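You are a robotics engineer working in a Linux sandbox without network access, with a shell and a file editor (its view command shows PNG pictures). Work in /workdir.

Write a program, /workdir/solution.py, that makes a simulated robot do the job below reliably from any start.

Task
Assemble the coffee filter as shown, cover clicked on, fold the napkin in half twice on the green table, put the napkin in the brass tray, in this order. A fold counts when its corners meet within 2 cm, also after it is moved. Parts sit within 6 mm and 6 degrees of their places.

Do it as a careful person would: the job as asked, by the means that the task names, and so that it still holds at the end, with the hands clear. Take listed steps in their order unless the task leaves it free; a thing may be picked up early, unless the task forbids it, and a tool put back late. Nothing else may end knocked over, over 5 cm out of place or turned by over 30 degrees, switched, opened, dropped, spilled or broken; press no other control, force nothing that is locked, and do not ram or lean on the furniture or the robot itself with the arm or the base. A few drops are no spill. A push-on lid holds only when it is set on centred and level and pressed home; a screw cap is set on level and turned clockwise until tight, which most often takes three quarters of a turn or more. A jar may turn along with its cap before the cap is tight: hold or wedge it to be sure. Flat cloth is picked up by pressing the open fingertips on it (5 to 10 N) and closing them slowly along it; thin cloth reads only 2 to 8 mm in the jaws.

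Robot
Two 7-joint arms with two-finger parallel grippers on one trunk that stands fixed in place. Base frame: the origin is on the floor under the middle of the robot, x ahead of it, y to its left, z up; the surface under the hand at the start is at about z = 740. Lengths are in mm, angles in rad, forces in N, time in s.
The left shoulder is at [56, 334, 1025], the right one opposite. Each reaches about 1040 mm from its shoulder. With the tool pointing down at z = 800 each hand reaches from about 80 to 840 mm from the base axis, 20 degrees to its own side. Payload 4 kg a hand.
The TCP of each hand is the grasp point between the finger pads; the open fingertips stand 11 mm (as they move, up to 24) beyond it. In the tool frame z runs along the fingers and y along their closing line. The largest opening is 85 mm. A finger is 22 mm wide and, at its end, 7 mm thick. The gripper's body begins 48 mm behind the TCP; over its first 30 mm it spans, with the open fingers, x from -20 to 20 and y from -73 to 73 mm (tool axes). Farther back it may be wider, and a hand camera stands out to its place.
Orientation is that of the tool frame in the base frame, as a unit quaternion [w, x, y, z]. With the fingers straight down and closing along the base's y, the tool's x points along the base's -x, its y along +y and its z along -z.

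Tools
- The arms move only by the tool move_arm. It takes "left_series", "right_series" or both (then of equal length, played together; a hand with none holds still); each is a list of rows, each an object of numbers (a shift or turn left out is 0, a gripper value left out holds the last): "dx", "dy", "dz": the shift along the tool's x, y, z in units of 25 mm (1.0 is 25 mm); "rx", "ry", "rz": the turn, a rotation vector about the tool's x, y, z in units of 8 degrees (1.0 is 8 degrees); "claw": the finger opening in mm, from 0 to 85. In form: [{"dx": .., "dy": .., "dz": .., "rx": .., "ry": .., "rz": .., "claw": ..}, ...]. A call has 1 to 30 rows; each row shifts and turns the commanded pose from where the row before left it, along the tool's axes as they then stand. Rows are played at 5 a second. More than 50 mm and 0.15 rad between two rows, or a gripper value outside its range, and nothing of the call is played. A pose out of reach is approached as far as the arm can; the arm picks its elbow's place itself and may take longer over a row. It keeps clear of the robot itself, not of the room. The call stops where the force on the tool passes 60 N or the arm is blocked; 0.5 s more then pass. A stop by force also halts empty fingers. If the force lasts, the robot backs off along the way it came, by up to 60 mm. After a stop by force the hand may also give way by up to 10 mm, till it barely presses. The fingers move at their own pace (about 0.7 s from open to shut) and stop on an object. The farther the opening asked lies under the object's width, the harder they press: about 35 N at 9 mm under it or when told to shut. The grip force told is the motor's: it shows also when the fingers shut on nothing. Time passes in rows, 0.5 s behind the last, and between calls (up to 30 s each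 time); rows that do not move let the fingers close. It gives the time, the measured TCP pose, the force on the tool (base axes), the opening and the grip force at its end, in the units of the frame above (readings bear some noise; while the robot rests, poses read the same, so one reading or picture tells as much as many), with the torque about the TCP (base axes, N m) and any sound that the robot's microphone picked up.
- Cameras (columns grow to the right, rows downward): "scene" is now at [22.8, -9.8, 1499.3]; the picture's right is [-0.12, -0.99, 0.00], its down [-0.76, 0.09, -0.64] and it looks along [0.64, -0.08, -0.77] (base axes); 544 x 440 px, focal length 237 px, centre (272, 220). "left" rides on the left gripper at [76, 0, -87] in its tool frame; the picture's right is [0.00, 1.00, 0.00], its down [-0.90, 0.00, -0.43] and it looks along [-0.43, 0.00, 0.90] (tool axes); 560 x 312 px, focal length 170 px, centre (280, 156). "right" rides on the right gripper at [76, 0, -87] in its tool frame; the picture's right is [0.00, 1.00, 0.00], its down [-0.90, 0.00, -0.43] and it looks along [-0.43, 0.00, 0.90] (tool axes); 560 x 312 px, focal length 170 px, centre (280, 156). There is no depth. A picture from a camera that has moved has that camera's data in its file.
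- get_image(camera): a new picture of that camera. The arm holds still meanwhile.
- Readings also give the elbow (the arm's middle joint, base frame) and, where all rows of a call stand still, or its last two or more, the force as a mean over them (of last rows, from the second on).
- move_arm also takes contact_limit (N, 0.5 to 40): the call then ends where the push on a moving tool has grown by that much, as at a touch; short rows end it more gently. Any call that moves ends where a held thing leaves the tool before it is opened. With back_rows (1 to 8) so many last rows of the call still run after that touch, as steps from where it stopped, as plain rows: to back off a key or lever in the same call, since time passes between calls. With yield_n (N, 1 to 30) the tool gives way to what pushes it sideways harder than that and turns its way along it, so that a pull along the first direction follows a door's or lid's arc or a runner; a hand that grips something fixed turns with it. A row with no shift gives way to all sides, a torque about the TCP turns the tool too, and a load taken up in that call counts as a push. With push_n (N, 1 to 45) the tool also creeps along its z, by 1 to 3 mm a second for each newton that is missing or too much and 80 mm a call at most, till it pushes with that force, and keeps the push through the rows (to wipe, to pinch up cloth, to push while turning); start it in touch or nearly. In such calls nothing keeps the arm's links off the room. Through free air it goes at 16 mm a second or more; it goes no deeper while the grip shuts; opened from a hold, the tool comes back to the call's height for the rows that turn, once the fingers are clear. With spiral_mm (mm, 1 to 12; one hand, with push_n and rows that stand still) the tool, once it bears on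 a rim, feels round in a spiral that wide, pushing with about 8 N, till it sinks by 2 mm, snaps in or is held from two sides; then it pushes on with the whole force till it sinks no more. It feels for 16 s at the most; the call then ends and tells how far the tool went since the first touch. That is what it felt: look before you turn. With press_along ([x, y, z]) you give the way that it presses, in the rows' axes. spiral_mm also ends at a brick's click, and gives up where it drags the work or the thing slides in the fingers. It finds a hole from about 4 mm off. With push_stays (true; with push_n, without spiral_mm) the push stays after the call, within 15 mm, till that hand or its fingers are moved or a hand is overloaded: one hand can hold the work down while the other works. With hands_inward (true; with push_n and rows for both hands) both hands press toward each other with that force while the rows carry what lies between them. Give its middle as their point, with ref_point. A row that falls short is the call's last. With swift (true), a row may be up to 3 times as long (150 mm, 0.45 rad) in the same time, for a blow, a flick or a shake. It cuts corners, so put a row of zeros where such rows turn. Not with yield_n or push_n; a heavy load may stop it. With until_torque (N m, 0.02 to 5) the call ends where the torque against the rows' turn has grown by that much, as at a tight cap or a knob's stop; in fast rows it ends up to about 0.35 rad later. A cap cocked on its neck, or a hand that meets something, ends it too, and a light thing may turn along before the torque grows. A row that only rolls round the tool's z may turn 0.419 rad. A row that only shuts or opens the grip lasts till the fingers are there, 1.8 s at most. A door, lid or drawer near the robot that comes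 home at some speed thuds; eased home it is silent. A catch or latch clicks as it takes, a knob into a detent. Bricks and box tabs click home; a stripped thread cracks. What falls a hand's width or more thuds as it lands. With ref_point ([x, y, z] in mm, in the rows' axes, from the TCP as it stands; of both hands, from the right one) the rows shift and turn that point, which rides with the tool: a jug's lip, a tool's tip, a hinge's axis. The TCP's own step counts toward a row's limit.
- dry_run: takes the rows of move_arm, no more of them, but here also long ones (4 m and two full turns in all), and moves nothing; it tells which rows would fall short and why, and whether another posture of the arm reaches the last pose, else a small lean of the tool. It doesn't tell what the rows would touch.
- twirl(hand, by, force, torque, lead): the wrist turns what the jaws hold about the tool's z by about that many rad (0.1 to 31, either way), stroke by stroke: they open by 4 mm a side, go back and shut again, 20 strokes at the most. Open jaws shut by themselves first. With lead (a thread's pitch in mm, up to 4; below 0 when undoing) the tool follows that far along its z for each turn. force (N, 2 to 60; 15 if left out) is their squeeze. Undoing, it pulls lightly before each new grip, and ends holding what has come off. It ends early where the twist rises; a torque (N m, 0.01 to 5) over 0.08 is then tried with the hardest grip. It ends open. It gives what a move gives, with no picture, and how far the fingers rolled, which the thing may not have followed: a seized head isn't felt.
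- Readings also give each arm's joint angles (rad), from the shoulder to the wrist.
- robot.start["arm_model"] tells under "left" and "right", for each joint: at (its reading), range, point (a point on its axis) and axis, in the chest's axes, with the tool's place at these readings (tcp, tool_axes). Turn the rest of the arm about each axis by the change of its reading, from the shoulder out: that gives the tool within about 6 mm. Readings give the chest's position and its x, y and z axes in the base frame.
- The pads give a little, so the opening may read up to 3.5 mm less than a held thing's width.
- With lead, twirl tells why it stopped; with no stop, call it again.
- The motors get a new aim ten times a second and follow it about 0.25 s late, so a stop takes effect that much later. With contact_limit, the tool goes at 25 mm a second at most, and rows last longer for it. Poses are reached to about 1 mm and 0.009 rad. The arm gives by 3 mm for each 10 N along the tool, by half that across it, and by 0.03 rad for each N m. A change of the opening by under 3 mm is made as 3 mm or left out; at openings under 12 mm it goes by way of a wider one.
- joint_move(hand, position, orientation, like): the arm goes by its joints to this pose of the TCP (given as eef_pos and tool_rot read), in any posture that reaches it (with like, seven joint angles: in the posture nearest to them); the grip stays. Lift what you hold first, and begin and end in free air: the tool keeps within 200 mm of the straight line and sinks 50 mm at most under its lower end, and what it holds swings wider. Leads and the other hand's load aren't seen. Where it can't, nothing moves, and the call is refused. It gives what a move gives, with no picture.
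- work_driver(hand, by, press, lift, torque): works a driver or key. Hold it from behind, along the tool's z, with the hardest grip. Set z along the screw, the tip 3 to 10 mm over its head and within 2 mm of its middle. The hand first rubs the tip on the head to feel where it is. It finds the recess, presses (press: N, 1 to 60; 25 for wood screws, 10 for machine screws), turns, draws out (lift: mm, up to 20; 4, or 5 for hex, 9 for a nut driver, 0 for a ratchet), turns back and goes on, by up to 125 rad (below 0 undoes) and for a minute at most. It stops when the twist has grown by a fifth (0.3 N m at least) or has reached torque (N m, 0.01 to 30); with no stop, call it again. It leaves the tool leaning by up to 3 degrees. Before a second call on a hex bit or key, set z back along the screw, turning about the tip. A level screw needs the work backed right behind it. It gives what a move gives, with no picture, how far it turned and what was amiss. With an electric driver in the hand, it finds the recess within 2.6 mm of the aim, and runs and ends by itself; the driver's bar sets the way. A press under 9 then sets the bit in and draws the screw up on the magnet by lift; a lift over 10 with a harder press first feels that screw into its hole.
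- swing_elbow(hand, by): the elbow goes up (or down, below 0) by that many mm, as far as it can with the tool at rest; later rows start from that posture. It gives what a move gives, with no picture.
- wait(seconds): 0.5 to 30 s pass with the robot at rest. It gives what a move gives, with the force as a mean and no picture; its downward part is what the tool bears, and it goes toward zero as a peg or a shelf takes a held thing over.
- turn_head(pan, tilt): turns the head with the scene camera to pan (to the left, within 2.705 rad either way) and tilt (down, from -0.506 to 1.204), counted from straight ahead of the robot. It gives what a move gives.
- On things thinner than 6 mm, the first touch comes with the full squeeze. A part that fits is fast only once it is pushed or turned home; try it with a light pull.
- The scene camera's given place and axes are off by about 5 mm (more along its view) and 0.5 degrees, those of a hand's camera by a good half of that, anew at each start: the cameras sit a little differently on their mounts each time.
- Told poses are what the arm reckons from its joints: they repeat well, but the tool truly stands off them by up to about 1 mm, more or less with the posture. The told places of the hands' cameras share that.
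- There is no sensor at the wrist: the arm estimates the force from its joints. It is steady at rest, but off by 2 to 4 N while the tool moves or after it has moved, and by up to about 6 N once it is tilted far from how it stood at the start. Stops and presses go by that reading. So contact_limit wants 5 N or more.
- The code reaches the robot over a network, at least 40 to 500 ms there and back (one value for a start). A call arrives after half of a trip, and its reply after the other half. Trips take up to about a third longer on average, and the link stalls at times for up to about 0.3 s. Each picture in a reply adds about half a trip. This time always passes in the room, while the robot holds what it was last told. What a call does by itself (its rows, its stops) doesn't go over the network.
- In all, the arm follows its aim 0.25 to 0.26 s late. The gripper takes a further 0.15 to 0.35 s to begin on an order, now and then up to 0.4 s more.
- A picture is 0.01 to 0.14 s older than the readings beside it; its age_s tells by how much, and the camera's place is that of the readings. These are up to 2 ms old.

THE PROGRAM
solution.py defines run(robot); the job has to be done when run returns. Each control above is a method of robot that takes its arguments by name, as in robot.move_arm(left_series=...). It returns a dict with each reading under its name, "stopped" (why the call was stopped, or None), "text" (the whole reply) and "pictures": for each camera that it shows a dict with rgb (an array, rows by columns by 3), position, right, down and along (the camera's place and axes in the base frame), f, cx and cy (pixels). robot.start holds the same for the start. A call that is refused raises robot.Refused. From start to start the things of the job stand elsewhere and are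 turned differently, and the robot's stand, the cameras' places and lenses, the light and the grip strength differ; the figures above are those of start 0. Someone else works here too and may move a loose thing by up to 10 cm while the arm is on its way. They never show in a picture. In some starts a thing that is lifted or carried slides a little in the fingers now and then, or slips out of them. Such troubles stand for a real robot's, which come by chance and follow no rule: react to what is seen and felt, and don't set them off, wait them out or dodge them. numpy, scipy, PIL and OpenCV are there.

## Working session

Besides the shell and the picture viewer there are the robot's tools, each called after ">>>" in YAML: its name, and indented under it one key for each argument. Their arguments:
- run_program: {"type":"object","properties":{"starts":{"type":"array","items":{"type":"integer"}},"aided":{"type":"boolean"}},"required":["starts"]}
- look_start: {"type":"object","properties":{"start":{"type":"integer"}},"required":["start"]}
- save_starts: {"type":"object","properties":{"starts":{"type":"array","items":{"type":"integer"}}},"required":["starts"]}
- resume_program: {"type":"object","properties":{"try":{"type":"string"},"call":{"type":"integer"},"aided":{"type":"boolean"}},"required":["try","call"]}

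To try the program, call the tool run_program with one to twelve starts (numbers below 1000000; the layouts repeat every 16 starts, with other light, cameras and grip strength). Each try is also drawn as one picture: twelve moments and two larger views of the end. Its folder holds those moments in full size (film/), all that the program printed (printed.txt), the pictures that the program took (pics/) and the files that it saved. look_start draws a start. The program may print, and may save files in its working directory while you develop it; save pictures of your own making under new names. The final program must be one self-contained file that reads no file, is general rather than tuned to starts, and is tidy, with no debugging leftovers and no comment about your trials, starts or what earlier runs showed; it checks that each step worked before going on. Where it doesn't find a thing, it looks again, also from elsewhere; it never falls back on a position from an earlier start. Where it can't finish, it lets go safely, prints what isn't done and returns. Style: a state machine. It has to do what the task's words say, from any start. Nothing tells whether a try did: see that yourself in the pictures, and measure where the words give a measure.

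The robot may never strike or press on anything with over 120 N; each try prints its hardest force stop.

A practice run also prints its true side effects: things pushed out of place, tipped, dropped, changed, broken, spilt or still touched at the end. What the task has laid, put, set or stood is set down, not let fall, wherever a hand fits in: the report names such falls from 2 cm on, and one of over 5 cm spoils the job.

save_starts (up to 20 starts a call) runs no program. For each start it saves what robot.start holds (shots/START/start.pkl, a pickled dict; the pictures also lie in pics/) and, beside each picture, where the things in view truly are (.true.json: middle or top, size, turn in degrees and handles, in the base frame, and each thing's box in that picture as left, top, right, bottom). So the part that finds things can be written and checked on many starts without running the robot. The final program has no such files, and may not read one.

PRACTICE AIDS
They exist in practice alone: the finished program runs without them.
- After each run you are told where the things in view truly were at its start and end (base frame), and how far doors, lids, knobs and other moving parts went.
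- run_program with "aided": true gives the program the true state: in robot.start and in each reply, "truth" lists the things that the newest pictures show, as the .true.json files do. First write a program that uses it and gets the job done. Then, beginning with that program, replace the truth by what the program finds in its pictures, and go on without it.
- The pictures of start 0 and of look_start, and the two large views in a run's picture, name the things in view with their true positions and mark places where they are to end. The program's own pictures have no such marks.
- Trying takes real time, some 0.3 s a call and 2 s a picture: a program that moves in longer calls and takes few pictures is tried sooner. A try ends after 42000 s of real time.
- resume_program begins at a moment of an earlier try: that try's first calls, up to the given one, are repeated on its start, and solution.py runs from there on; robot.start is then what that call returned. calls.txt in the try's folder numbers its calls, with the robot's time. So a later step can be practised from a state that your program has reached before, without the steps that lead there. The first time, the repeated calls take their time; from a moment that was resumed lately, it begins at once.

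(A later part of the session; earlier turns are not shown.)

```bash
cd /workdir; cat src/35_cloth.py src/40_room.py dev/hook.py dev/x3.py dev/dev.sh dev/res.sh dev/nap.sh; ls runs | tail -15
```

```text
def cloth_outline(view, centre, half):
    """Points along the napkin's outline near centre, where it meets the green table."""
    chart = Chart(centre, half, 1, 2)
    cloth = cloth_mask(view, chart).astype(np.uint8)
    seen = view.sample(view.clear, chart.points) > 0.9
    green = (np.abs(view.sample(view.tints[..., 0], chart.points, 1)) < 0.13) & seen
    reach = disc(2 + norm(view.place - centre) / view.focal)
    green = cv2.morphologyEx(green.astype(np.uint8), cv2.MORPH_OPEN, disc(2))
    return chart.points[(cloth > cv2.erode(cloth, disc(1))) & (cv2.dilate(green, reach) > 0) & seen]


def fit_corner(outline, guess, sides=(90, 90), span=25):
    """The napkin's corner near guess, whose x and y axes run along the two sides that meet there."""
    local = (outline - guess.p) @ guess.R
    lines = []
    for k, length in enumerate(sides):
        along, across = local[:, k], local[:, 1 - k]
        near = (along > 10) & (along < length) & (np.abs(across) < span)
        offsets, slopes = np.meshgrid(np.arange(-span, span, 0.5), np.linspace(-0.2, 0.2, 21))
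        misses = across[near] - offsets[..., None] - slopes[..., None] * along[near]
        votes = (np.exp(-(misses / 2) ** 2).sum(-1) * (1 - 4 * slopes ** 2)).ravel()
        if votes.max() < 12:
            return None
        lines.append((offsets.flat[votes.argmax()], slopes.flat[votes.argmax()]))
    (y0, dy), (x0, dx) = lines
    x = (x0 + dx * y0) / (1 - dx * dy)
    return Pose(at(guess.p + guess.R @ [x, y0 + dy * x, 0], 0), guess.R @ turn(Z, np.degrees(dy - dx) / 2))


def pinch_point(outline, middle, outward):
    """The point on the open napkin's midline, a little inside the side that lies outward of middle."""
    along, out = ((outline - middle) @ np.column_stack([np.cross(Z, outward), outward])).T
    side = out[(np.abs(along) < 12) & (np.abs(out - HALF) < 30)]
    if len(side) < 8:
        return None
    inside = np.median(side) - INSET
    ends = [along[(np.abs(out - inside) < 14) & (np.abs(along - end) < 30)] for end in (-HALF, HALF)]
    halves = [np.median(end) - np.sign(end[0]) * HALF for end in ends if len(end) >= 8]
    return at(middle + inside * outward + np.mean(halves) * np.cross(Z, outward), 0) if halves else None


def cloth_at_edge(view, edge, y):
    """Whether cloth lies along the table's edge, where a corner stood over it at this y."""
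    band = np.array([[[edge + dx, y + dy, TABLE + 2] for dy in range(0, 60, 2)] for dx in range(2, 14, 2)])
    red, blue, light = np.moveaxis(view.sample(view.tints, band), -1, 0)
    log('at edge', np.mean((red > 0.7) & (blue > -0.3) & (light > -1.6)))
    return np.mean((red > 0.7) & (blue > -0.3) & (light > -1.6)) > 0.12


def find_cloth(view, edge):
    """Middle, heading and sides of the rectangle that the napkin covers."""
    chart = Chart([edge + 230, 0], 620, 2, 2)
    cloth = cloth_mask(view, chart)
    return rectangle(cloth, chart) if cloth.sum() * chart.cell ** 2 > 100 ** 2 else None


# ---------------------------------------------------------------- reach and room

def reach_margin(hand, poses, turning=True):
    """By how much the poses keep off the arm's limits: stretched, folded up, the wrist's ends of bend and of turn."""
    margin = np.inf
    for pose in poses:
        wrist = pose.p - 310 * pose.R[:, 2] - SHOULDER[hand]
        stretch = norm(wrist)
        forearm = np.arccos(np.clip((stretch ** 2 + 314 ** 2 - 421 ** 2) / (2 * 314 * stretch), -1, 1))
        bend = np.degrees(np.arccos(wrist @ pose.R[:, 2] / stretch) - forearm)
        swing = (heading(pose.R[:, 0]) + 180 - heading(wrist)) % 360
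        margin = min(margin, stretch - 250, 725 - stretch, 3 * (114 - bend), 2 * (148 - abs(swing - 180)) if turning else np.inf)
    return margin


def within_reach(hand, pose):
    """The pose, drawn toward the shoulder as far as it takes to be easily reached."""
    wrist = pose.p - 310 * pose.R[:, 2] - SHOULDER[hand]
    excess = norm(wrist[:2]) - np.sqrt(max(695 ** 2 - wrist[2] ** 2, 0))
    return pose._replace(p=pose.p - max(excess, 0) * unit(flat(wrist)))


def hand_balls(claw):
    """Balls (x, y, z, radius in the tool's frame) that cover the gripper, its camera and the wrist."""
    half = [(0, claw / 2 + 4, tip_length(claw) - 9, 10), (0, claw / 2 + 9, -14, 13), (0, 0.3 * claw + 34, -40, 19),
            (0, 0.1 * claw + 42, -64, 23), (82, 28, -98, 23)]
    middle = [(0, 0, -80, 36), (0, 0, -125, 44), (0, 0, -185, 48), (0, 0, -250, 50), (82, 0, -98, 23), (50, 0, -125, 28)]
    return np.array(half + [(x, -y, z, r) for x, y, z, r in half] + middle)


def height_over_table(pose, claw):
    balls = hand_balls(claw)
    return (pose.p[2] + balls[:, :3] @ pose.R[2] - balls[:, 3]).min() - TABLE


class Room:
    """What stands on the table, as upright cylinders, and the leaflet at its back as a leaning wall."""

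    def __init__(self, edge):
        self.edge = edge
        self.things = {}

    def put(self, name, centres, radius, height):
        self.things[name] = [(centre[0], centre[1], radius, height) for centre in np.atleast_2d(centres)]

    def put_tray(self, centre, angle):
        along = np.linspace(-116, 116, 13)
        rim = [centre + turn(Z, angle + 90 * k) @ [116, s, 0] for k in range(4) for s in along]
        self.put('tray', rim, 8, 22)

    def gap(self, points, radii, ignore=()):
        """The least distance of these balls from the things on the table."""
        x, y, radius, height = np.array([c for name, each in self.things.items() if name not in ignore for c in each]
                                        + [(0, 0, 45, 900)]).T
        beside = np.hypot(points[:, :1] - x, points[:, 1:2] - y) - radius
        above = points[:, 2:] - TABLE - height
        apart = np.where((beside > 0) & (above > 0), np.hypot(beside, above), np.maximum(beside, above))
        return (apart.min(1) - radii).min()

    def clearance(self, poses, claw, ignore=(), load=()):
        balls = np.array([*hand_balls(claw), *load])
        points = np.concatenate([pose.p + balls[:, :3] @ pose.R.T for pose in poses])
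        radii = np.tile(balls[:, 3], len(poses))
        rise = points[:, 2] - TABLE
        back = max([self.edge + 415] + [x + radius + 8 for each in self.things.values() for x, y, radius, _ in each
                                        if abs(y - poses[-1].p[1]) < 60])
        wall = np.maximum(0.93 * (back + 0.35 * rise - points[:, 0]), rise - 270) - radii
        return min(self.gap(points, radii, ignore), wall.min())


# ---- dev only
import pickle as _pickle
_log = open('log.txt', 'w')
TRUTH = {}
import builtins
def log(*a): builtins.print(*a, file=_log, flush=True)
class Spy:
    def __init__(s, robot):
        s.r = robot; s.start = robot.start; s.Refused = robot.Refused; s.n = 0; s.last = robot.start; s.note(robot.start)
    def note(s, rep):
        for t in rep.get('truth') or []: TRUTH[t['name']] = t
        if 'left_eef_pos' in rep: s.last = rep
    def __getattr__(s, name):
        f = getattr(s.r, name)
        def call(**kw):
            import sys
            fr = sys._getframe(1); who = []
            while fr and len(who) < 6: who.append(f'{fr.f_code.co_name}:{fr.f_lineno}'); fr = fr.f_back
            who = [w for w in who if w.split(':')[0] not in ('play', 'move', 'shift', 'claw', 'look', 'travel')][:2]
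            rep = f(**kw); s.n += 1; s.note(rep)
            if name == 'get_image':
                _pickle.dump(dict(pic=rep['pictures'][kw['camera']], cam=kw['camera'], who=who, truth=dict(TRUTH), last={k: v for k, v in s.last.items() if k not in ('pictures', 'left', 'right', 'scene')}), open(f'p{s.n:03d}.pkl', 'wb'))
                cv2.imwrite(f'p{s.n:03d}.png', rep['pictures'][kw['camera']]['rgb'][..., ::-1]); log(f'#{s.n} PIC', kw['camera'], *who)
            else:
                hands = [h for h in HANDS if h + '_series' in kw]
                log(f'#{s.n}', name, rep.get('time'), *who, {k: v for k, v in kw.items() if 'series' not in k} or '', *[f"{h[0]} {rep[h + '_eef_pos']} F{rep[h + '_force']} w{rep[h + '_grip_width']} g{rep[h + '_grip_force']}" for h in hands if h + '_eef_pos' in rep])
                for l in rep['text'].split('\n'):
                    if l and not l.startswith(('time', 'left_', 'right_', 'chest', 'head', 'left joints', 'right joints')): log('    |', l[:220])
            return rep
        return call
NAME = dict(saucer='drip saucer', pot='filter pot', chamber='coffee chamber', plunger='plunger', cover='filter cover')
def cmp(tag, part, p):
    t = TRUTH.get(NAME[part.name])
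    log('CMP', tag, part.name, None if p is None else np.round(p[:2] - t['centre'][:2], 1) if t else np.round(p, 1), t and t['foot_top_z'], t and t['tilt'])
def held(part, pose):
    t = TRUTH.get(NAME[part.name])
    if t: log('HELD', part.name, np.round(pose.R.T @ (np.array(t['centre']) - pose.p), 1), t['tilt'])

def fmt(o): return ' | '.join(' '.join(str(int(round(x))) for x in q) for q in o)
def nap(job, corner=None, guess=None, points=None, angle=None, tray=False):
    import sys
    if 'napkin' not in TRUTH: return
    fr = sys._getframe(1); who = []
    while fr and len(who) < 5: who.append(f'{fr.f_code.co_name}:{fr.f_lineno}'); fr = fr.f_back
    O = np.array(TRUTH['napkin']['own_corners']); sp = int(max(norm(p - q) for p in O for q in O)); who = [w for w in who if not w.startswith(('check_hold', 'carry_end', 'corner_in', '<lambda>', 'look_around'))][0]
    if points:
        c = O.mean(0); a = heading(O[2] + O[3] - O[0] - O[1]); log('NAP', who, 'pinch uv', fmt([((points[h] - c) @ turn(Z, a))[:2] for h in HANDS]), 'angle err %.1f' % (angle - a))
    elif tray:
        t = TRUTH['brass tray']; log('NAP END', fmt((O - at(t['centre'], 0)) @ turn(Z, (t['yaw'] + 45) % 90 - 45)), 'spread', sp, 'top', TRUTH['napkin']['top_z'] - 740)
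    elif corner is not None:
        log('NAP', who, 'in seen frame', fmt((O - corner.p) @ corner.R), 'seen', fmt([corner.p[:2] - [job.room.edge, 0]]), 'ang %.0f' % heading(corner.R[:, 0]), 'vs guess', guess and fmt([((corner.p - guess.p) @ guess.R)[:2]]), 'spread', sp)
    else:
        log('NAP', who, 'w', [job.arms.opening(h) for h in HANDS], fmt(O - at([job.room.edge, 0], 0)), 'spread', sp)

RESUME = None
def dump(job, name):
    d = {k: v for k, v in job.__dict__.items() if k not in ('robot', 'arms', 'room') and not callable(v)}
    with np.printoptions(precision=6, suppress=True, threshold=9999):
        open(f'state_{job.robot.n:03d}_{name}.txt', 'w').write(repr(dict(name=name, d=d, aim=job.arms.aim, room=job.room and job.room.__dict__)))
def run(robot):
    import traceback, functools
    job = Job(Spy(robot))
    def wrap(cls, f):
        @functools.wraps(f)
        def g(self): dump(self, f.__name__); return f(self)
        setattr(cls, f.__name__, g)
    if not hasattr(Job, 'wrapped'):
        Job.wrapped = True
        for n in 'take_stock find_napkin pinch_napkin lay_strip turn_strip grip_strip double_strip draw_pack grip_pack carry_pack'.split():
            if hasattr(NapkinStates, n): wrap(NapkinStates, getattr(NapkinStates, n))
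    if RESUME:
        r = eval(RESUME, dict(globals(), array=np.array, float32=np.float32)); job.__dict__.update(r['d']); job.arms.aim = r['aim']
        job.room = Room(0); job.room.__dict__.update(r['room']); job.survey = getattr(job, r['name']); job.robot.get_image(camera='scene')
        exec(globals().get('AFTER', ''), globals(), dict(job=job))
    try: job.run()
    except Exception: log(traceback.format_exc()); print('CRASH', traceback.format_exc().strip().split('\n')[-1])
_print = builtins.print
def print(*a): _print(*a); log('PRINT', *a)

import os as _os
_S = int(_os.getcwd().split('start')[-1]) if 'start' in _os.getcwd() else 0
_TOPPLE = _S >= 100 and _S < 1000
class _End(BaseException): pass
if _TOPPLE:
    _rng = np.random.default_rng(_S); _left = [POT, CHAMBER]; _fetch = FilterStates.fetch_part
    def fetch_part(self):
        part, arms = self.todo[0], self.arms
        if part is PLUNGER: raise RuntimeError('experiment over')
        nxt = _fetch(self)
        if part not in _left or nxt != self.stack_part: return nxt
        _left.remove(part); home = self.places[part]; opts = []
        for dx, dy, swing in product(range(-150, 151, 50), range(-150, 151, 50), range(-90, 91, 30)):
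            s = home + [dx, dy, 0]
            if not (80 < s[0] - self.room.edge < 390 and self.napkin[1] + 250 < s[1] < max(p[1] for p in self.places.values()) + 20): continue
            P = Pose(at(s, 45), down(heading(s - SHOULDER['left']) + 180 + swing, max(self.tilt - 78, -80)))
            opts.append((min(self.room.clearance([P, backed(P, 55)], 80, [part]), 15) + min(reach_margin('left', [P, backed(P, 55)]) - 15, 15) + min(self.room.gap((P.p + 20 * P.R[:, 2])[None], 0, [part]) - 70, 10) - norm([dx, dy]) / 100, P))
        P = max(opts, key=lambda o: o[0])[1]
        self.go('left', raised(P, 25), 120, self.load(), [part]); arms.shift('left', -45 * Z, step=3, contact_limit=6)
        self.held = None; arms.claw('left', 80); arms.move(left=[raised(backed(P, 55), 10), raised(backed(P, 55), 110)], step=20)
        self.look('left'); self.look('scene'); t = TRUTH[NAME[part.name]]; log('LAID', t)
        c = np.array(t['centre']); self.note_places({part: at(c, 0)}); a = heading(-P.R[:, 2])
        R = max((down(a + k) for k in (0, 180)), key=lambda R: reach_margin('left', [Pose(c, R)]))
        try:
            self.go('left', Pose(c + 60 * Z, R, 80)); arms.move(left=[Pose(c + 4 * Z, R)], step=5, contact_limit=10); arms.claw('left', 0, rows=1); arms.shift('left', 70 * Z, step=16)
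            opts = []
            for _ in range(200):
                s = home + [*_rng.uniform(-60, 60, 2), 0]; P = Pose(at(s, 31), down(_rng.uniform(0, 360)))
                opts.append((min(self.room.clearance([P], 80, [part]), 6) + min(reach_margin('left', [P, raised(P, 70)]), 10) + min(self.room.gap(P.p[None], 0, [part]) - 50, 0) + min(s[0] - self.room.edge - 60, 0) + min(s[1] - self.napkin[1] - 235, 0), P))
            P = max(opts, key=lambda o: o[0])[1]
            self.go('left', raised(P, 20), 110, [(0, 0, 0, 40)], [part]); arms.shift('left', -30 * Z, step=3, contact_limit=6); arms.claw('left', 80); arms.shift('left', 100 * Z)
            log('OPEN END', part.name, round((a + heading(P.R[:, 0]) - heading(R[:, 0])) % 360))
        except Trouble as e: log('SETUP', e); arms.claw('left', 80); log('OPEN END', part.name, round(a % 360))
        self.note_places({part: home})
        return self.take_stock
    FilterStates.fetch_part = fetch_part
#!/bin/bash
cd /workdir; cat src/*.py dev/hook.py > solution.py; [ -n "$1" ] && cat dev/$1.py >> solution.py; python -m py_compile solution.py
#!/bin/bash
# dev/res.sh RUN STATE [python code run with job] : builds solution.py to resume at that state; prints the call number
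cd /workdir; dev/dev.sh; f=$(ls runs/$1/state_*_$2.txt | head -1); python - "$f" "$3" <<'P'
import sys
open('solution.py', 'a').write('\nRESUME = %r\nAFTER = %r\n' % (open(sys.argv[1]).read(), sys.argv[2])); print(sys.argv[1])
P
#!/bin/bash
for r in "$@"; do echo == $r; grep -E "NAP|PRINT|plan (strip|pack|tray)" /workdir/runs/$r/log.txt | grep -v "PRINT [sf][te][at]" | sed -e 's/^NAP //; s/_napkin//; s/in seen frame/SF/; s/:[0-9]*//' | cut -c1-150 | tail -n +${FROM:-1}; done
067_start28
067_start29
067_start30
068_start100
068_start101
068_start104
068_start109
068_start112
068_start114
068_start18
068_start23
068_start24
068_start29
068_start30
068_start31
```

```bash
cd /workdir; FROM=8 dev/nap.sh 068_start23 068_start18 068_start31; tail -30 runs/068_start23/log.txt | cut -c1-220
```

```text
== 068_start23
grip_faces w [2.0, 1.6] -13 142 27 | 261 -32 2 | 267 -34 1 | -13 146 22 spread 333
grip_strip w [2.0, 1.6] 0 134 90 | 256 -29 2 | 262 -31 1 | 0 137 86 spread 322
plan pack 19.186036044380252
double_strip w [2.0, 1.6] -65 86 355 | -52 127 26 | -55 122 25 | -69 89 352 spread 332
double_strip w [2.0, 1.6] -66 85 250 | -34 125 -79 | -34 121 -80 | -71 88 247 spread 333
double_strip w [2.0, 1.6] 212 18 130 | 8 100 1 | 5 101 2 | 210 22 126 spread 257
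double_strip SF 226 6 130 | 6 4 1 | 3 3 2 | 223 9 126 seen 1 99 ang -23 vs guess -3 -5 spread 257
double_strip w [2.0, 1.6] 113 76 132 | 20 92 1 | 16 93 2 | 111 80 128 spread 163
double_strip SF 101 13 132 | 7 3 1 | 3 2 2 | 98 17 128 seen 13 91 ang -16 vs guess 4 -3 spread 162
double_strip w [2.0, 1.6] 56 87 70 | 20 92 1 | 16 93 2 | 56 91 66 spread 79
double_strip SF 43 7 70 | 7 3 1 | 2 3 2 | 41 11 66 seen 13 91 ang -15 vs guess -4 -1 spread 79
double_strip w [2.0, 1.6] 24 96 28 | 19 93 1 | 15 94 2 | 24 99 24 spread 27
draw_pack SF 3 -3 4 | 6 3 1 | 1 4 1 | 4 3 3 seen 12 91 ang -13 vs guess -1 0 spread 7
grip_faces w [85.2, 2.8] -23 51 29 | -18 58 19 | -22 58 20 | -21 57 21 spread 13
grip_pack w [85.2, 2.8] 98 125 286 | 103 132 277 | 99 132 278 | 100 131 279 spread 12
plan tray (20, 0, 0, (35, 45))
carry_pack w [85.2, 2.8] 410 -164 290 | 414 -158 280 | 410 -159 281 | 411 -159 282 spread 12
carry_pack w [85.2, 2.8] 232 -336 54 | 236 -328 44 | 232 -329 46 | 233 -330 47 spread 13
END -64 -97 6 | -75 -79 5 | -65 -89 5 | -65 -88 6 spread 21 top 31.0
PRINT The filter is assembled, and the napkin lies folded in the tray.
== 068_start18
grip_faces w [2.0, 1.6] -13 113 28 | 258 -62 2 | 264 -64 1 | -12 117 23 spread 330
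grip_strip w [2.0, 1.6] -1 105 92 | 254 -60 2 | 260 -62 1 | 0 109 87 spread 322
plan pack 63.16192273803657
double_strip w [2.4, 1.6] -43 72 355 | -16 118 27 | -43 114 24 | -47 76 352 spread 333
double_strip w [2.4, 1.6] -44 73 250 | -12 115 -78 | -45 118 -81 | -47 77 247 spread 334
double_strip w [2.0, 1.6] 214 5 131 | 12 91 1 | 8 94 2 | 213 9 127 spread 258
double_strip SF 227 1 131 | 7 4 1 | 2 5 2 | 224 6 127 seen 4 90 ang -23 vs guess -2 0 spread 259
double_strip w [2.0, 1.6] 118 68 133 | 27 83 1 | 22 84 2 | 117 72 129 spread 163
double_strip SF 100 12 133 | 8 4 1 | 3 4 2 | 98 16 129 seen 18 81 ang -15 vs guess 6 -3 spread 163
double_strip w [2.0, 1.6] 64 77 71 | 27 83 1 | 22 84 2 | 64 81 67 spread 81
double_strip SF 44 8 71 | 7 4 1 | 2 4 2 | 44 12 67 seen 19 80 ang -13 vs guess -4 -1 spread 80
double_strip w [2.0, 1.6] 33 86 29 | 26 83 1 | 21 85 1 | 33 90 25 spread 30
draw_pack SF 5 -3 7 | 8 3 1 | 2 4 2 | 5 4 3 seen 18 82 ang -12 vs guess -1 1 spread 8
grip_faces w [85.2, 2.8] -22 99 28 | -18 106 19 | -24 106 19 | -22 105 21 spread 12
grip_pack w [85.2, 2.8] 97 174 287 | 101 181 278 | 96 181 278 | 97 180 279 spread 12
plan tray (0, 0, 0, (45, 45))
carry_pack w [85.2, 2.8] 298 -263 287 | 301 -255 278 | 295 -256 279 | 297 -256 280 spread 12
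carry_pack w [85.2, 2.8] 108 -416 53 | 111 -409 45 | 105 -409 45 | 107 -409 46 spread 11
END -82 -99 6 | -77 -93 5 | -85 -88 5 | -83 -89 6 spread 11 top 29.0
PRINT The filter is assembled, and the napkin lies folded in the tray.
== 068_start31
grip_faces w [2.0, 1.6] -17 169 29 | 260 -4 2 | 265 -5 1 | -14 177 20 spread 333
grip_strip w [2.0, 1.6] -4 161 93 | 254 0 2 | 260 -1 1 | -1 169 85 spread 323
plan pack 2.307785086403129
double_strip w [2.0, 1.6] -69 140 359 | -63 201 31 | -72 202 29 | -75 148 353 spread 335
double_strip w [2.0, 1.6] -69 140 254 | -43 195 -75 | -58 195 -77 | -75 148 248 spread 335
double_strip w [2.0, 1.6] 209 74 134 | 11 179 1 | 9 182 1 | 207 83 126 spread 263
double_strip SF 228 -8 134 | 5 4 1 | 2 6 1 | 223 -1 126 seen 4 178 ang -25 vs guess -7 16 spread 262
double_strip w [2.0, 1.6] 112 153 135 | 32 166 1 | 30 169 1 | 111 162 127 spread 157
double_strip SF 88 7 135 | 7 2 1 | 5 4 1 | 85 16 127 seen 24 166 ang -13 vs guess 13 -2 spread 157
double_strip w [2.0, 1.6] 63 160 72 | 32 166 1 | 29 169 1 | 64 168 64 spread 79
double_strip SF 37 3 72 | 6 3 1 | 2 6 1 | 37 11 64 seen 25 164 ang -11 vs guess -3 -2 spread 79
double_strip w [2.0, 1.6] 32 166 30 | 29 166 1 | 27 169 2 | 33 174 22 spread 29
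draw_pack SF 2 -1 6 | 3 7 1 | 0 9 1 | 2 8 4 seen 24 160 ang -9 vs guess -1 -4 spread 11
grip_faces w [85.1, 2.9] -24 112 30 | -21 121 19 | -24 122 18 | -23 121 21 spread 15
grip_pack w [85.1, 2.9] 90 194 287 | 93 202 276 | 90 203 275 | 91 202 277 spread 15
plan tray (0, 0, 0, (45, 45))
carry_pack w [85.1, 2.9] 314 -206 289 | 316 -198 279 | 313 -197 278 | 314 -198 280 spread 14
carry_pack w [85.1, 2.9] 112 -345 56 | 114 -336 45 | 111 -335 44 | 113 -337 46 spread 15
END -78 -89 6 | -82 -73 5 | -80 -76 5 | -78 -78 6 spread 16 top 29.0
PRINT The filter is assembled, and the napkin lies folded in the tray.
#146 move_arm 253.2 drag:1614 draw_pack:1625  r [300.0, 74.1, 772.5] F[-0.8, 1.6, 1.4] w29.6 g0.1
#147 move_arm 254.2 drag:1616 draw_pack:1625  r [300.5, 73.9, 801.3] F[-0.6, 0.4, -0.4] w29.6 g0.1
#148 move_arm 255.2 go:835 grip_faces:1539  r [300.6, 74.0, 808.7] F[-0.9, 1.0, -0.1] w29.6 g0.1
#149 move_arm 256.7 go:836 grip_faces:1539  r [244.3, 37.9, 831.0] F[-0.7, 0.1, -0.5] w59.6 g0.1
#150 move_arm 262.3 grip_faces:1540 grip_pack:1630 {'contact_limit': 15} r [243.3, 79.8, 749.3] F[-0.6, 0.1, -0.8] w59.6 g0.0
#151 move_arm 264.2 grip_faces:1543 grip_pack:1630  r [243.8, 77.5, 779.9] F[-1.0, -0.6, -0.9] w59.6 g0.1
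#152 move_arm 266.7 grip_faces:1546 grip_pack:1630  r [243.3, 53.5, 764.9] F[-2.0, 1.9, 3.8] w2.8 g37.4
NAP grip_faces:1548 w [85.2, 2.8] -23 51 29 | -18 58 19 | -22 58 20 | -21 57 21 spread 13
#153 move_arm 268.6 grip_pack:1632 g:1778  r [285.7, 78.9, 857.9] F[-1.0, 0.4, -1.9] w2.8 g38.0
#154 PIC scene check_layers:1551 grip_pack:1633
at edge 0.0
#155 move_arm 271.3 grip_pack:1634 g:1778  r [365.3, 127.3, 1022.8] F[-1.6, -0.6, -1.1] w2.8 g37.5
NAP grip_pack:1635 w [85.2, 2.8] 98 125 286 | 103 132 277 | 99 132 278 | 100 131 279 spread 12
plan tray (20, 0, 0, (35, 45))
#156 move_arm 275.1 carry_pack:1643 g:1778  r [676.7, -161.0, 1026.0] F[0.5, 0.3, 0.1] w2.8 g37.9
NAP carry_pack:1644 w [85.2, 2.8] 410 -164 290 | 414 -158 280 | 410 -159 281 | 411 -159 282 spread 12
#157 PIC scene carry_pack:1645 g:1778
tray share 0.9910525
tray again [0. 0. 0.] 0.0
#158 move_arm 280.0 carry_pack:1650 g:1778  r [498.4, -332.0, 790.1] F[-1.1, 0.0, -1.4] w2.8 g38.1
NAP carry_pack:1651 w [85.2, 2.8] 232 -336 54 | 236 -328 44 | 232 -329 46 | 233 -330 47 spread 13
#159 move_arm 283.5 let_go:1555 carry_pack:1652  r [507.0, -367.8, 855.9] F[-1.2, 0.5, -0.4] w15.6 g0.1
#160 move_arm 284.4 go:836 park:850  l [438.3, 559.1, 1010.5] F[-0.9, 0.5, -0.7] w85.2 g0.0
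#161 move_arm 287.6 go:836 park:850  r [429.2, -470.1, 1010.5] F[-0.4, 1.1, 0.6] w84.8 g0.0
#162 joint_move 291.7 take_posture:210 park:851 {'hand': 'right', 'position': [429.2, -470.1, 1010.5], 'orientation': [0.0, 0.707, 0.708, 0.001], 'like': [-0.1, 0.25, 0.25, 1.7, -0.1, 1.2, 2.0]}
#163 PIC scene look_around:812 check_tray:1658
tray share 0.5212759
NAP END -64 -97 6 | -75 -79 5 | -65 -89 5 | -65 -88 6 spread 21 top 31.0
final [ 10.22423883 -13.34763387   0.        ] [176.00003052 182.        ] [0. 0. 0.]
PRINT The filter is assembled, and the napkin lies folded in the tray.
```

```bash
cd /workdir; for s in 100 101 104 109 112 114; do echo == $s; grep -E "OPEN END|SETUP|evidence|lying|fallen|plan standing|PRINT|LAID" runs/068_start$s/log.txt | cut -c1-230 | head -24; done
```

```text
== 100
LAID {'name': 'filter pot', 'centre': [697.0, 358.0, 767.0], 'size': [54.0, 54.0, 60.0], 'yaw': 151.0, 'tilt': 90, 'foot_top_z': [736.0, 799.0]}
OPEN END pot 181
lying [701.45313238 407.73218689 766.7       ] 0.0 1.2236915
#56 move_arm 110.4 go:836 look_at_fallen:1075  l [729.9, 452.6, 862.2] F[0.1, 1.1, 1.2] w84.8 g0.0
#57 PIC left look_at_fallen:1076 stand_up:1120
#58 move_arm 116.1 go:836 look_at_fallen:1075  l [579.8, 362.2, 862.3] F[0.1, -0.2, 0.2] w84.8 g0.1
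#59 PIC left look_at_fallen:1076 stand_up:1120
lying [701.45313238 407.73218689 766.7       ] 0.0 1.1626457 {'name': 'filter pot', 'centre': [702.0, 408.0, 767.0], 'size': [54.0, 54.0, 60.0], 'yaw': 91.0, 'tilt': 90, 'foot_top_z': [736.0, 798.0]}
evidence [[-0.28, 0.0], [-0.33, 0.0], [-0.35, -0.87]]
plan standing 68.20329961191841
PRINT stand_up: the hand met something at the pot
lying [701.45313238 407.73218689 766.7       ] 1.5 1.264163
#73 move_arm 146.4 go:836 look_at_fallen:1075  l [730.3, 454.0, 862.7] F[-1.0, 0.1, -0.1] w85.3 g0.1
#74 PIC left look_at_fallen:1076 stand_up:1120
#75 move_arm 152.1 go:836 look_at_fallen:1075  l [583.0, 359.3, 864.4] F[1.0, 1.3, 1.1] w85.3 g0.0
#76 PIC left look_at_fallen:1076 stand_up:1120
lying [701.45313238 407.73218689 766.7       ] 0.0 1.1553459 {'name': 'filter pot', 'centre': [702.0, 408.0, 767.0], 'size': [54.0, 54.0, 60.0], 'yaw': 91.0, 'tilt': 90, 'foot_top_z': [736.0, 798.0]}
evidence [[-0.26, 0.0], [-0.33, 0.0], [-0.53, -0.88]]
PRINT stand_up: there is no room to stand the pot up
lying [701.45313238 407.73218689 766.7       ] 0.0 1.250677
#87 move_arm 169.9 go:836 look_at_fallen:1075  l [731.1, 453.7, 863.0] F[-0.8, 0.0, 0.1] w85.3 g0.1
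#88 PIC left look_at_fallen:1076 stand_up:1120
#89 move_arm 176.3 go:836 look_at_fallen:1075  l [582.0, 363.3, 863.4] F[-0.5, 1.5, 0.0] w85.3 g0.0
#90 PIC left look_at_fallen:1076 stand_up:1120
== 101
PRINT fetch_part: the pot is not in the fingers
LAID {'name': 'filter pot', 'centre': [527.0, 270.0, 767.0], 'size': [54.0, 54.0, 60.0], 'yaw': 52.0, 'tilt': 90, 'foot_top_z': [730.0, 804.0]}
SETUP it slipped from the fingers
OPEN END pot 142
lying [511.32441722 296.71703491 766.7       ] 143.0 1.1112314
#64 move_arm 113.5 go:836 look_at_fallen:1075  l [388.0, 332.7, 863.9] F[0.6, 0.3, -0.1] w84.8 g0.0
#65 PIC left look_at_fallen:1076 stand_up:1120
#66 move_arm 119.0 go:836 look_at_fallen:1075  l [633.6, 259.2, 863.9] F[-0.6, 0.1, -1.3] w84.8 g0.1
#67 PIC left look_at_fallen:1076 stand_up:1120
lying [512.12441722 296.71703491 766.7       ] 143.0 1.1334933 {'name': 'filter pot', 'centre': [512.0, 295.0, 767.0], 'size': [54.0, 54.0, 60.0], 'yaw': 53.0, 'tilt': 90, 'foot_top_z': [735.0, 799.0]}
evidence [[0.28, 0.0], [0.46, 0.76], [0.48, -0.34]]
plan standing 103.72176623991474
PRINT fetch_part: it slipped from the fingers
PRINT take_stock: a pose is out of reach
PRINT take_stock: a pose is out of reach
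PRINT take_stock: a pose is out of reach
PRINT take_stock: a pose is out of reach
PRINT take_stock: a pose is out of reach
PRINT take_stock: a pose is out of reach
PRINT take_stock: a pose is out of reach
PRINT Not done: the chamber is not in its place; the plunger is not in its place; the cover is not in its place; the cover is not clicked on; the napkin has 0 of its 2 folds; the napkin is not seen lying folded in the tray
== 104
LAID {'name': 'filter pot', 'centre': [597.0, 484.0, 767.0], 'size': [54.0, 54.0, 60.0], 'yaw': -15.0, 'tilt': 90, 'foot_top_z': [739.0, 795.0]}
OPEN END pot 78
lying [588.9011863 501.654599  766.7      ] 78.5 1.1939188
#57 move_arm 117.4 go:836 look_at_fallen:1075  l [567.6, 626.8, 862.1] F[0.5, 1.3, 1.8] w85.2 g0.0
#58 PIC left look_at_fallen:1076 stand_up:1120
#59 move_arm 119.5 go:836 look_at_fallen:1075  l [519.7, 392.4, 862.3] F[0.2, 1.5, 0.9] w85.2 g0.0
#60 PIC left look_at_fallen:1076 stand_up:1120
lying [588.9011863 500.854599  766.7      ] 78.5 1.1172206 {'name': 'filter pot', 'centre': [589.0, 499.0, 767.0], 'size': [54.0, 54.0, 60.0], 'yaw': 168.0, 'tilt': 90, 'foot_top_z': [736.0, 798.0]}
evidence [[0.31, 0.0], [0.48, 1.06], [0.47, -0.11]]
plan standing 81.9774796471555
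PRINT stand_up: the hand met something at the pot
lying [588.1011863 501.654599  766.7      ] 78.5 1.1851562
#74 move_arm 142.7 go:836 look_at_fallen:1075  l [566.8, 628.9, 861.9] F[1.0, -1.6, -0.3] w85.2 g0.2
#75 PIC left look_at_fallen:1076 stand_up:1120
#76 move_arm 144.9 go:836 look_at_fallen:1075  l [518.4, 393.3, 861.9] F[-0.1, 0.7, -0.6] w85.2 g0.0
#77 PIC left look_at_fallen:1076 stand_up:1120
lying [588.1011863 501.654599  766.7      ] 78.5 1.1171726 {'name': 'filter pot', 'centre': [589.0, 499.0, 767.0], 'size': [54.0, 54.0, 60.0], 'yaw': 168.0, 'tilt': 90, 'foot_top_z': [736.0, 798.0]}
evidence [[0.37, 0.0], [0.42, 1.03], [0.45, -0.11]]
plan standing 83.6103494029613
PRINT stand_up: the hand met something at the pot
lying [588.9011863 501.654599  766.7      ] 78.5 1.2025087
#91 move_arm 169.9 go:836 look_at_fallen:1075  l [568.8, 628.6, 861.7] F[-0.2, -0.3, -0.5] w85.2 g0.0
#92 PIC left look_at_fallen:1076 stand_up:1120
#93 move_arm 172.7 go:836 look_at_fallen:1075  l [520.3, 393.8, 861.8] F[1.0, 1.2, 0.4] w85.2 g0.1
== 109
LAID {'name': 'filter pot', 'centre': [710.0, 219.0, 767.0], 'size': [54.0, 54.0, 60.0], 'yaw': 21.0, 'tilt': 90, 'foot_top_z': [739.0, 796.0]}
OPEN END pot 275
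lying [719.83311307 243.3344696  766.7       ] 94.5 1.1995716
#59 move_arm 131.7 go:836 look_at_fallen:1075  l [665.8, 360.4, 862.8] F[0.4, 0.0, -1.2] w85.0 g0.0
#60 PIC left look_at_fallen:1076 stand_up:1120
#61 move_arm 134.9 go:836 look_at_fallen:1075  l [683.3, 122.0, 863.5] F[0.3, 0.6, -1.3] w85.0 g0.0
#62 PIC left look_at_fallen:1076 stand_up:1120
lying [719.03311307 243.3344696  766.7       ] 94.5 1.1533788 {'name': 'filter pot', 'centre': [719.0, 244.0, 767.0], 'size': [54.0, 54.0, 60.0], 'yaw': -175.0, 'tilt': 90, 'foot_top_z': [732.0, 802.0]}
evidence [[-0.25, 0.0], [-0.43, 0.34], [-0.55, -0.78]]
PRINT stand_up: there is no room to stand the pot up
lying [720.43311307 243.3344696  766.7       ] 93.0 1.2110618
#73 move_arm 155.1 go:836 look_at_fallen:1075  l [669.2, 361.1, 861.7] F[0.2, -0.5, -1.0] w85.0 g0.0
#74 PIC left look_at_fallen:1076 stand_up:1120
#75 move_arm 157.5 go:836 look_at_fallen:1075  l [680.9, 122.4, 861.8] F[0.8, 0.8, -0.4] w85.0 g0.1
#76 PIC left look_at_fallen:1076 stand_up:1120
lying [719.63311307 243.3344696  766.7       ] 94.5 1.143387 {'name': 'filter pot', 'centre': [719.0, 244.0, 767.0], 'size': [54.0, 54.0, 60.0], 'yaw': -175.0, 'tilt': 90, 'foot_top_z': [732.0, 802.0]}
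evidence [[-0.27, 0.0], [-0.39, 0.34], [-0.5, -0.76]]
plan standing 85.94101309113181
PRINT fetch_part: the arm was stopped
fallen [594.33311307 436.0344696  766.4       ] 0.83514404
lying [594.33311307 436.8344696  766.4       ] 101.5 1.0070009
#138 move_arm 307.1 go:836 look_at_fallen:1075  l [525.9, 544.4, 862.7] F[-0.3, -0.7, -0.7] w85.0 g0.0
#139 PIC left look_at_fallen:1076 stand_up:1120
#140 move_arm 310.3 go:836 look_at_fallen:1075  l [574.9, 311.1, 862.4] F[-0.5, -0.3, -1.6] w85.0 g0.0
== 112
LAID {'name': 'filter pot', 'centre': [730.0, 297.0, 767.0], 'size': [54.0, 54.0, 60.0], 'yaw': 117.0, 'tilt': 91, 'foot_top_z': [729.0, 804.0]}
OPEN END pot 307
lying [740.36322978 164.57756348 766.7       ] 127.0 1.3998514
#58 move_arm 114.2 go:836 look_at_fallen:1075  l [631.6, 234.4, 862.4] F[0.6, 0.6, -0.3] w84.8 g0.0
#59 PIC left look_at_fallen:1076 stand_up:1120
#60 move_arm 115.5 go:836 look_at_fallen:1075  l [704.0, 137.5, 862.5] F[0.1, 0.5, -1.1] w84.8 g0.1
#61 PIC left look_at_fallen:1076 stand_up:1120
lying [741.16322978 162.97756348 766.7       ] 127.0 1.279879 {'name': 'filter pot', 'centre': [739.0, 165.0, 767.0], 'size': [54.0, 54.0, 60.0], 'yaw': -143.0, 'tilt': 90, 'foot_top_z': [730.0, 804.0]}
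evidence [[-0.41, 0.0], [-0.43, 0.32], [-0.31, 0.0]]
plan standing 49.9541137008672
lying [591.66142043 260.7076406  766.7       ] 81.5 1.1605487
#77 move_arm 153.7 go:836 look_at_fallen:1075  l [564.6, 386.4, 862.3] F[1.2, -1.3, -0.4] w84.8 g0.0
#78 PIC left look_at_fallen:1076 stand_up:1120
#79 move_arm 155.6 go:836 look_at_fallen:1075  l [528.8, 148.3, 862.8] F[0.7, -0.3, 0.8] w84.8 g0.2
#80 PIC left look_at_fallen:1076 stand_up:1120
lying [591.66142043 259.9076406  766.7       ] 81.5 1.0693873 {'name': 'filter pot', 'centre': [590.0, 259.0, 767.0], 'size': [54.0, 54.0, 60.0], 'yaw': -8.0, 'tilt': 91, 'foot_top_z': [729.0, 804.0]}
evidence [[0.47, 0.0], [0.34, 1.04], [0.55, -0.19]]
plan standing 81.60785188776934
PRINT stand_up: the hand met something at the pot
lying [591.16322978 259.17756348 766.7       ] 81.5 1.1568542
#94 move_arm 179.6 go:836 look_at_fallen:1075  l [564.4, 385.9, 863.0] F[0.3, -0.6, -0.2] w84.8 g0.0
#95 PIC left look_at_fallen:1076 stand_up:1120
#96 move_arm 181.5 go:836 look_at_fallen:1075  l [527.9, 148.0, 862.5] F[0.2, 1.0, 0.7] w84.8 g0.1
#97 PIC left look_at_fallen:1076 stand_up:1120
== 114
PRINT fetch_part: the pot is not in the fingers
LAID {'name': 'filter pot', 'centre': [550.0, 481.0, 767.0], 'size': [54.0, 54.0, 60.0], 'yaw': -162.0, 'tilt': 90, 'foot_top_z': [734.0, 800.0]}
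OPEN END pot 232
lying [553.09430049 500.3        766.7       ] 51.5 1.1088201
#70 move_arm 149.7 go:836 look_at_fallen:1075  l [573.3, 599.5, 864.1] F[0.7, -0.5, -0.1] w85.3 g0.0
#71 PIC left look_at_fallen:1076 stand_up:1120
#72 move_arm 155.9 go:836 look_at_fallen:1075  l [512.3, 379.4, 863.3] F[0.7, 1.1, -0.2] w85.3 g0.0
#73 PIC left look_at_fallen:1076 stand_up:1120
lying [553.89430049 501.1        766.7       ] 53.0 1.0457379 {'name': 'filter pot', 'centre': [554.0, 502.0, 767.0], 'size': [54.0, 54.0, 60.0], 'yaw': 143.0, 'tilt': 90, 'foot_top_z': [738.0, 796.0]}
evidence [[-0.35, 0.0], [-0.38, 0.46], [-0.66, -0.56]]
plan standing 106.86635278856251
PRINT stand_up: it slipped from the fingers
LAID {'name': 'coffee chamber', 'centre': [349.0, 546.0, 767.0], 'size': [54.0, 54.0, 66.0], 'yaw': 67.0, 'tilt': 90, 'foot_top_z': [732.0, 802.0]}
OPEN END chamber 90
fallen [282.99430049 483.8        766.4       ] 1.0320078
lying [283.79430049 483.8        766.4       ] 90.0 1.2047552
#151 move_arm 338.8 go:836 look_at_fallen:1075  l [239.2, 603.9, 861.9] F[1.4, -0.3, -1.0] w84.8 g0.0
#152 PIC left look_at_fallen:1076 stand_up:1120
#153 move_arm 340.8 go:836 look_at_fallen:1075  l [239.4, 483.6, 862.5] F[1.1, 1.8, -0.3] w84.8 g0.0
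#154 PIC left look_at_fallen:1076 stand_up:1120
lying [283.79430049 483.         766.4       ] 88.5 1.1664207 {'name': 'coffee chamber', 'centre': [285.0, 483.0, 767.0], 'size': [54.0, 54.0, 66.0], 'yaw': 0.0, 'tilt': 90, 'foot_top_z': [730.0, 804.0]}
evidence [[0.35, 0.0], [0.42, 1.67], [0.47, 0.0]]
plan standing 105.472
PRINT CRASH RuntimeError: experiment over
```

```bash
cd /workdir; for s in 100 104 112; do echo == $s; grep -m1 -B8 -A3 "PRINT stand_up: the hand met" runs/068_start$s/log.txt | cut -c1-260; done; echo; echo == 109;  grep -m1 -B14 -A6 "PRINT fetch_part: the arm was stopped" runs/068_start109/log.txt | cut -c1-260; echo == 101; grep -m1 -B12 -A6 "PRINT take_stock: a pose" runs/068_start101/log.txt | cut -c1-300
```

```text
== 100
#59 PIC left look_at_fallen:1076 stand_up:1120
lying [701.45313238 407.73218689 766.7       ] 0.0 1.1626457 {'name': 'filter pot', 'centre': [702.0, 408.0, 767.0], 'size': [54.0, 54.0, 60.0], 'yaw': 91.0, 'tilt': 90, 'foot_top_z': [736.0, 798.0]}
evidence [[-0.28, 0.0], [-0.33, 0.0], [-0.35, -0.87]]
plan standing 68.20329961191841
#60 move_arm 121.4 go:836 stand_up:1130  l [650.7, 407.4, 844.6] F[-1.7, -0.1, 0.4] w77.9 g0.1
#61 move_arm 122.2 go:838 stand_up:1130  l [650.1, 407.2, 805.2] F[-1.9, 0.0, 0.0] w77.9 g0.2
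#62 move_arm 124.8 grip:1045 stand_up:1131 {'contact_limit': 10} l [681.5, 407.0, 784.8] F[-2.9, 0.8, 1.8] w77.9 g0.1
    | stopped in row 10 (left hand): the force on the tool changed by as much as was asked; the commanded pose now lies on the row's line, as far along as the tool got
PRINT stand_up: the hand met something at the pot
#63 move_arm 126.5 set_down:1005 take_stock:1010  l [681.3, 407.0, 784.5] F[-2.6, 1.3, 0.1] w85.3 g0.0
#64 move_arm 127.7 rise:844 set_down:1006  l [682.2, 407.3, 890.1] F[-2.7, 0.2, 0.4] w85.3 g0.1
#65 move_arm 129.6 rise:844 take_stock:1011  l [682.3, 406.7, 952.9] F[-1.1, -0.8, 0.7] w85.3 g0.0
== 104
#60 PIC left look_at_fallen:1076 stand_up:1120
lying [588.9011863 500.854599  766.7      ] 78.5 1.1172206 {'name': 'filter pot', 'centre': [589.0, 499.0, 767.0], 'size': [54.0, 54.0, 60.0], 'yaw': 168.0, 'tilt': 90, 'foot_top_z': [736.0, 798.0]}
evidence [[0.31, 0.0], [0.48, 1.06], [0.47, -0.11]]
plan standing 81.9774796471555
#61 move_arm 124.3 go:836 stand_up:1130  l [592.9, 523.7, 844.3] F[0.0, -1.0, 0.2] w78.3 g0.0
#62 move_arm 125.2 go:838 stand_up:1130  l [593.6, 524.2, 823.0] F[1.3, -2.2, 0.0] w78.3 g0.1
#63 move_arm 128.1 grip:1045 stand_up:1131 {'contact_limit': 10} l [591.1, 507.5, 779.8] F[2.0, 0.7, 4.9] w78.3 g1.1
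    | stopped in row 11 (left hand): the force on the tool changed by as much as was asked; the commanded pose now lies on the row's line, as far along as the tool got
PRINT stand_up: the hand met something at the pot
#64 move_arm 129.7 set_down:1005 take_stock:1010  l [589.8, 508.4, 778.8] F[2.0, 0.5, 3.5] w85.2 g0.0
#65 move_arm 131.0 rise:844 set_down:1006  l [590.0, 508.3, 889.3] F[2.0, 1.0, -0.1] w85.2 g0.0
#66 move_arm 132.0 rise:844 take_stock:1011  l [590.4, 508.4, 954.1] F[1.4, 1.0, -0.2] w85.2 g0.0
== 112
#80 PIC left look_at_fallen:1076 stand_up:1120
lying [591.66142043 259.9076406  766.7       ] 81.5 1.0693873 {'name': 'filter pot', 'centre': [590.0, 259.0, 767.0], 'size': [54.0, 54.0, 60.0], 'yaw': -8.0, 'tilt': 91, 'foot_top_z': [729.0, 804.0]}
evidence [[0.47, 0.0], [0.34, 1.04], [0.55, -0.19]]
plan standing 81.60785188776934
#81 move_arm 160.1 go:836 stand_up:1130  l [595.8, 284.9, 845.0] F[0.9, -0.8, 1.0] w77.9 g0.1
#82 move_arm 160.9 go:838 stand_up:1130  l [595.7, 283.7, 822.9] F[1.6, 0.1, 0.2] w77.9 g0.0
#83 move_arm 163.8 grip:1045 stand_up:1131 {'contact_limit': 10} l [593.6, 267.7, 777.9] F[1.6, -0.5, -0.2] w77.9 g0.0
    | stopped in row 11 (left hand): the force on the tool changed by as much as was asked; the commanded pose now lies on the row's line, as far along as the tool got
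PRINT stand_up: the hand met something at the pot
#84 move_arm 165.4 set_down:1005 take_stock:1010  l [593.6, 267.8, 778.1] F[1.7, -0.5, -0.1] w84.8 g0.0
#85 move_arm 166.8 rise:844 set_down:1006  l [592.4, 268.4, 890.8] F[0.6, 0.7, 0.4] w84.8 g0.1
#86 move_arm 167.9 rise:844 take_stock:1011  l [592.5, 268.2, 955.5] F[1.2, 0.9, 1.5] w84.8 g0.1

== 109
in hand [-1.2  -0.8   0.    0.88]
HELD chamber [-1.1 -0.  19.6] 0
#113 move_arm 234.5 go:835 fetch_part:1811  l [592.7, 443.0, 861.2] F[-0.6, 0.6, -1.9] w52.6 g40.0
#114 move_arm 241.3 go:836 fetch_part:1811  l [592.8, 443.6, 860.4] F[-1.0, -0.7, -2.0] w52.6 g40.6
#115 move_arm 247.3 go:836 fetch_part:1811  l [592.7, 443.6, 860.6] F[-1.1, -1.8, -1.2] w52.6 g40.5
#116 move_arm 248.8 go:838 fetch_part:1811  l [592.8, 443.1, 810.2] F[-1.0, -1.0, -0.7] w52.6 g40.4
#117 move_arm 252.5 fetch_part:1811 run:1685 {'contact_limit': 6} l [592.7, 443.6, 776.3] F[-1.2, -1.0, 0.2] w52.6 g40.4
    | stopped in row 15 (left hand): the force on the tool changed by as much as was asked; the commanded pose now lies on the row's line, as far along as the tool got
#118 move_arm 254.4 fetch_part:1812 run:1685  l [592.7, 443.6, 776.5] F[-0.9, -1.1, 0.1] w80.3 g0.1
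#119 move_arm 256.9 fetch_part:1812 run:1685  l [579.0, 453.8, 798.7] F[-1.0, -1.5, -0.9] w80.3 g0.1
    | the left forearm leant on something, up to 80 N
    | hardest press of base, trunk or arm so far: 75 N
    | stops so far: 1
    | stopped in row 5 (left hand): the arm was blocked (forearm on something outside); the commanded pose is now the measured one
PRINT fetch_part: the arm was stopped
#120 move_arm 258.6 set_down:1005 take_stock:1010  l [579.0, 453.8, 798.7] F[-0.9, -1.5, -0.9] w85.0 g0.0
    | hardest press of base, trunk or arm so far: 75 N
    | stops so far: 1
#121 move_arm 260.1 rise:844 set_down:1006  l [578.8, 453.2, 890.4] F[-0.6, -1.1, -1.3] w85.0 g0.0
    | hardest press of base, trunk or arm so far: 75 N
    | stops so far: 1
== 101
CMP fit 0.98 chamber [-0.4  2.1] [740.0, 806.0] 0
#100 move_arm 187.8 fetch_part:1158 fetch_part:1802  l [760.6, 393.7, 837.0] F[-1.0, -0.5, 0.1] w78.3 g0.0
#101 move_arm 190.1 grip:1045 fetch_part:1159 {'contact_limit': 10} l [760.7, 393.3, 791.8] F[0.6, 0.3, -0.3] w78.3 g0.2
#102 move_arm 192.0 grip:1047 fetch_part:1159  l [760.7, 393.3, 792.2] F[0.8, 0.4, -0.3] w53.5 g34.4
#103 move_arm 193.4 grip:1054 fetch_part:1159  l [761.5, 392.8, 840.4] F[0.1, -0.5, -0.2] w42.8 g0.1
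    | stopped in row 3 (left hand): the held thing left the tool; the commanded pose is now the measured one
PRINT fetch_part: it slipped from the fingers
#104 move_arm 195.3 set_down:1005 take_stock:1010  l [761.3, 393.1, 840.2] F[0.0, -0.6, -0.4] w56.7 g0.1
#105 move_arm 196.5 rise:844 set_down:1006  l [745.7, 390.9, 890.3] F[0.0, 0.4, -1.2] w56.7 g0.1
#106 move_arm 197.6 rise:844 take_stock:1011  l [725.9, 388.7, 954.8] F[0.1, -0.5, 1.1] w56.7 g0.1
#107 move_arm 201.2 take_stock:1015 g:1778  l [651.0, 322.8, 970.5] F[0.2, -0.5, -1.0] w85.3 g0.0
    | left hand out of reach, approached as far as the arm can: row 12 (row 12: joint 7 at its end (1 is at the shoulder); short by 6.0 mm and 0.087 rad)
PRINT take_stock: a pose is out of reach
#108 move_arm 202.4 set_down:1005 take_stock:1010  l [651.0, 323.1, 970.7] F[0.2, -0.5, -0.9] w85.3 g0.0
#109 move_arm 203.1 take_stock:1015 g:1778  l [648.9, 323.3, 970.7] F[-0.6, -0.1, 0.4] w85.3 g0.1
    | left hand out of reach, approached as far as the arm can: row 1 (row 1: joint 6, 7 at its end (1 is at the shoulder); short by 7.0 mm and 0.105 rad)
PRINT take_stock: a pose is out of reach
#110 move_arm 204.3 set_down:1005 take_stock:1010  l [648.8, 323.1, 970.2] F[-0.6, -0.2, 0.5] w85.3 g0.0
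#111 move_arm 205.1 take_stock:1015 g:1778  l [647.8, 323.3, 970.3] F[-0.8, 0.2, 0.3] w85.3 g0.1
```

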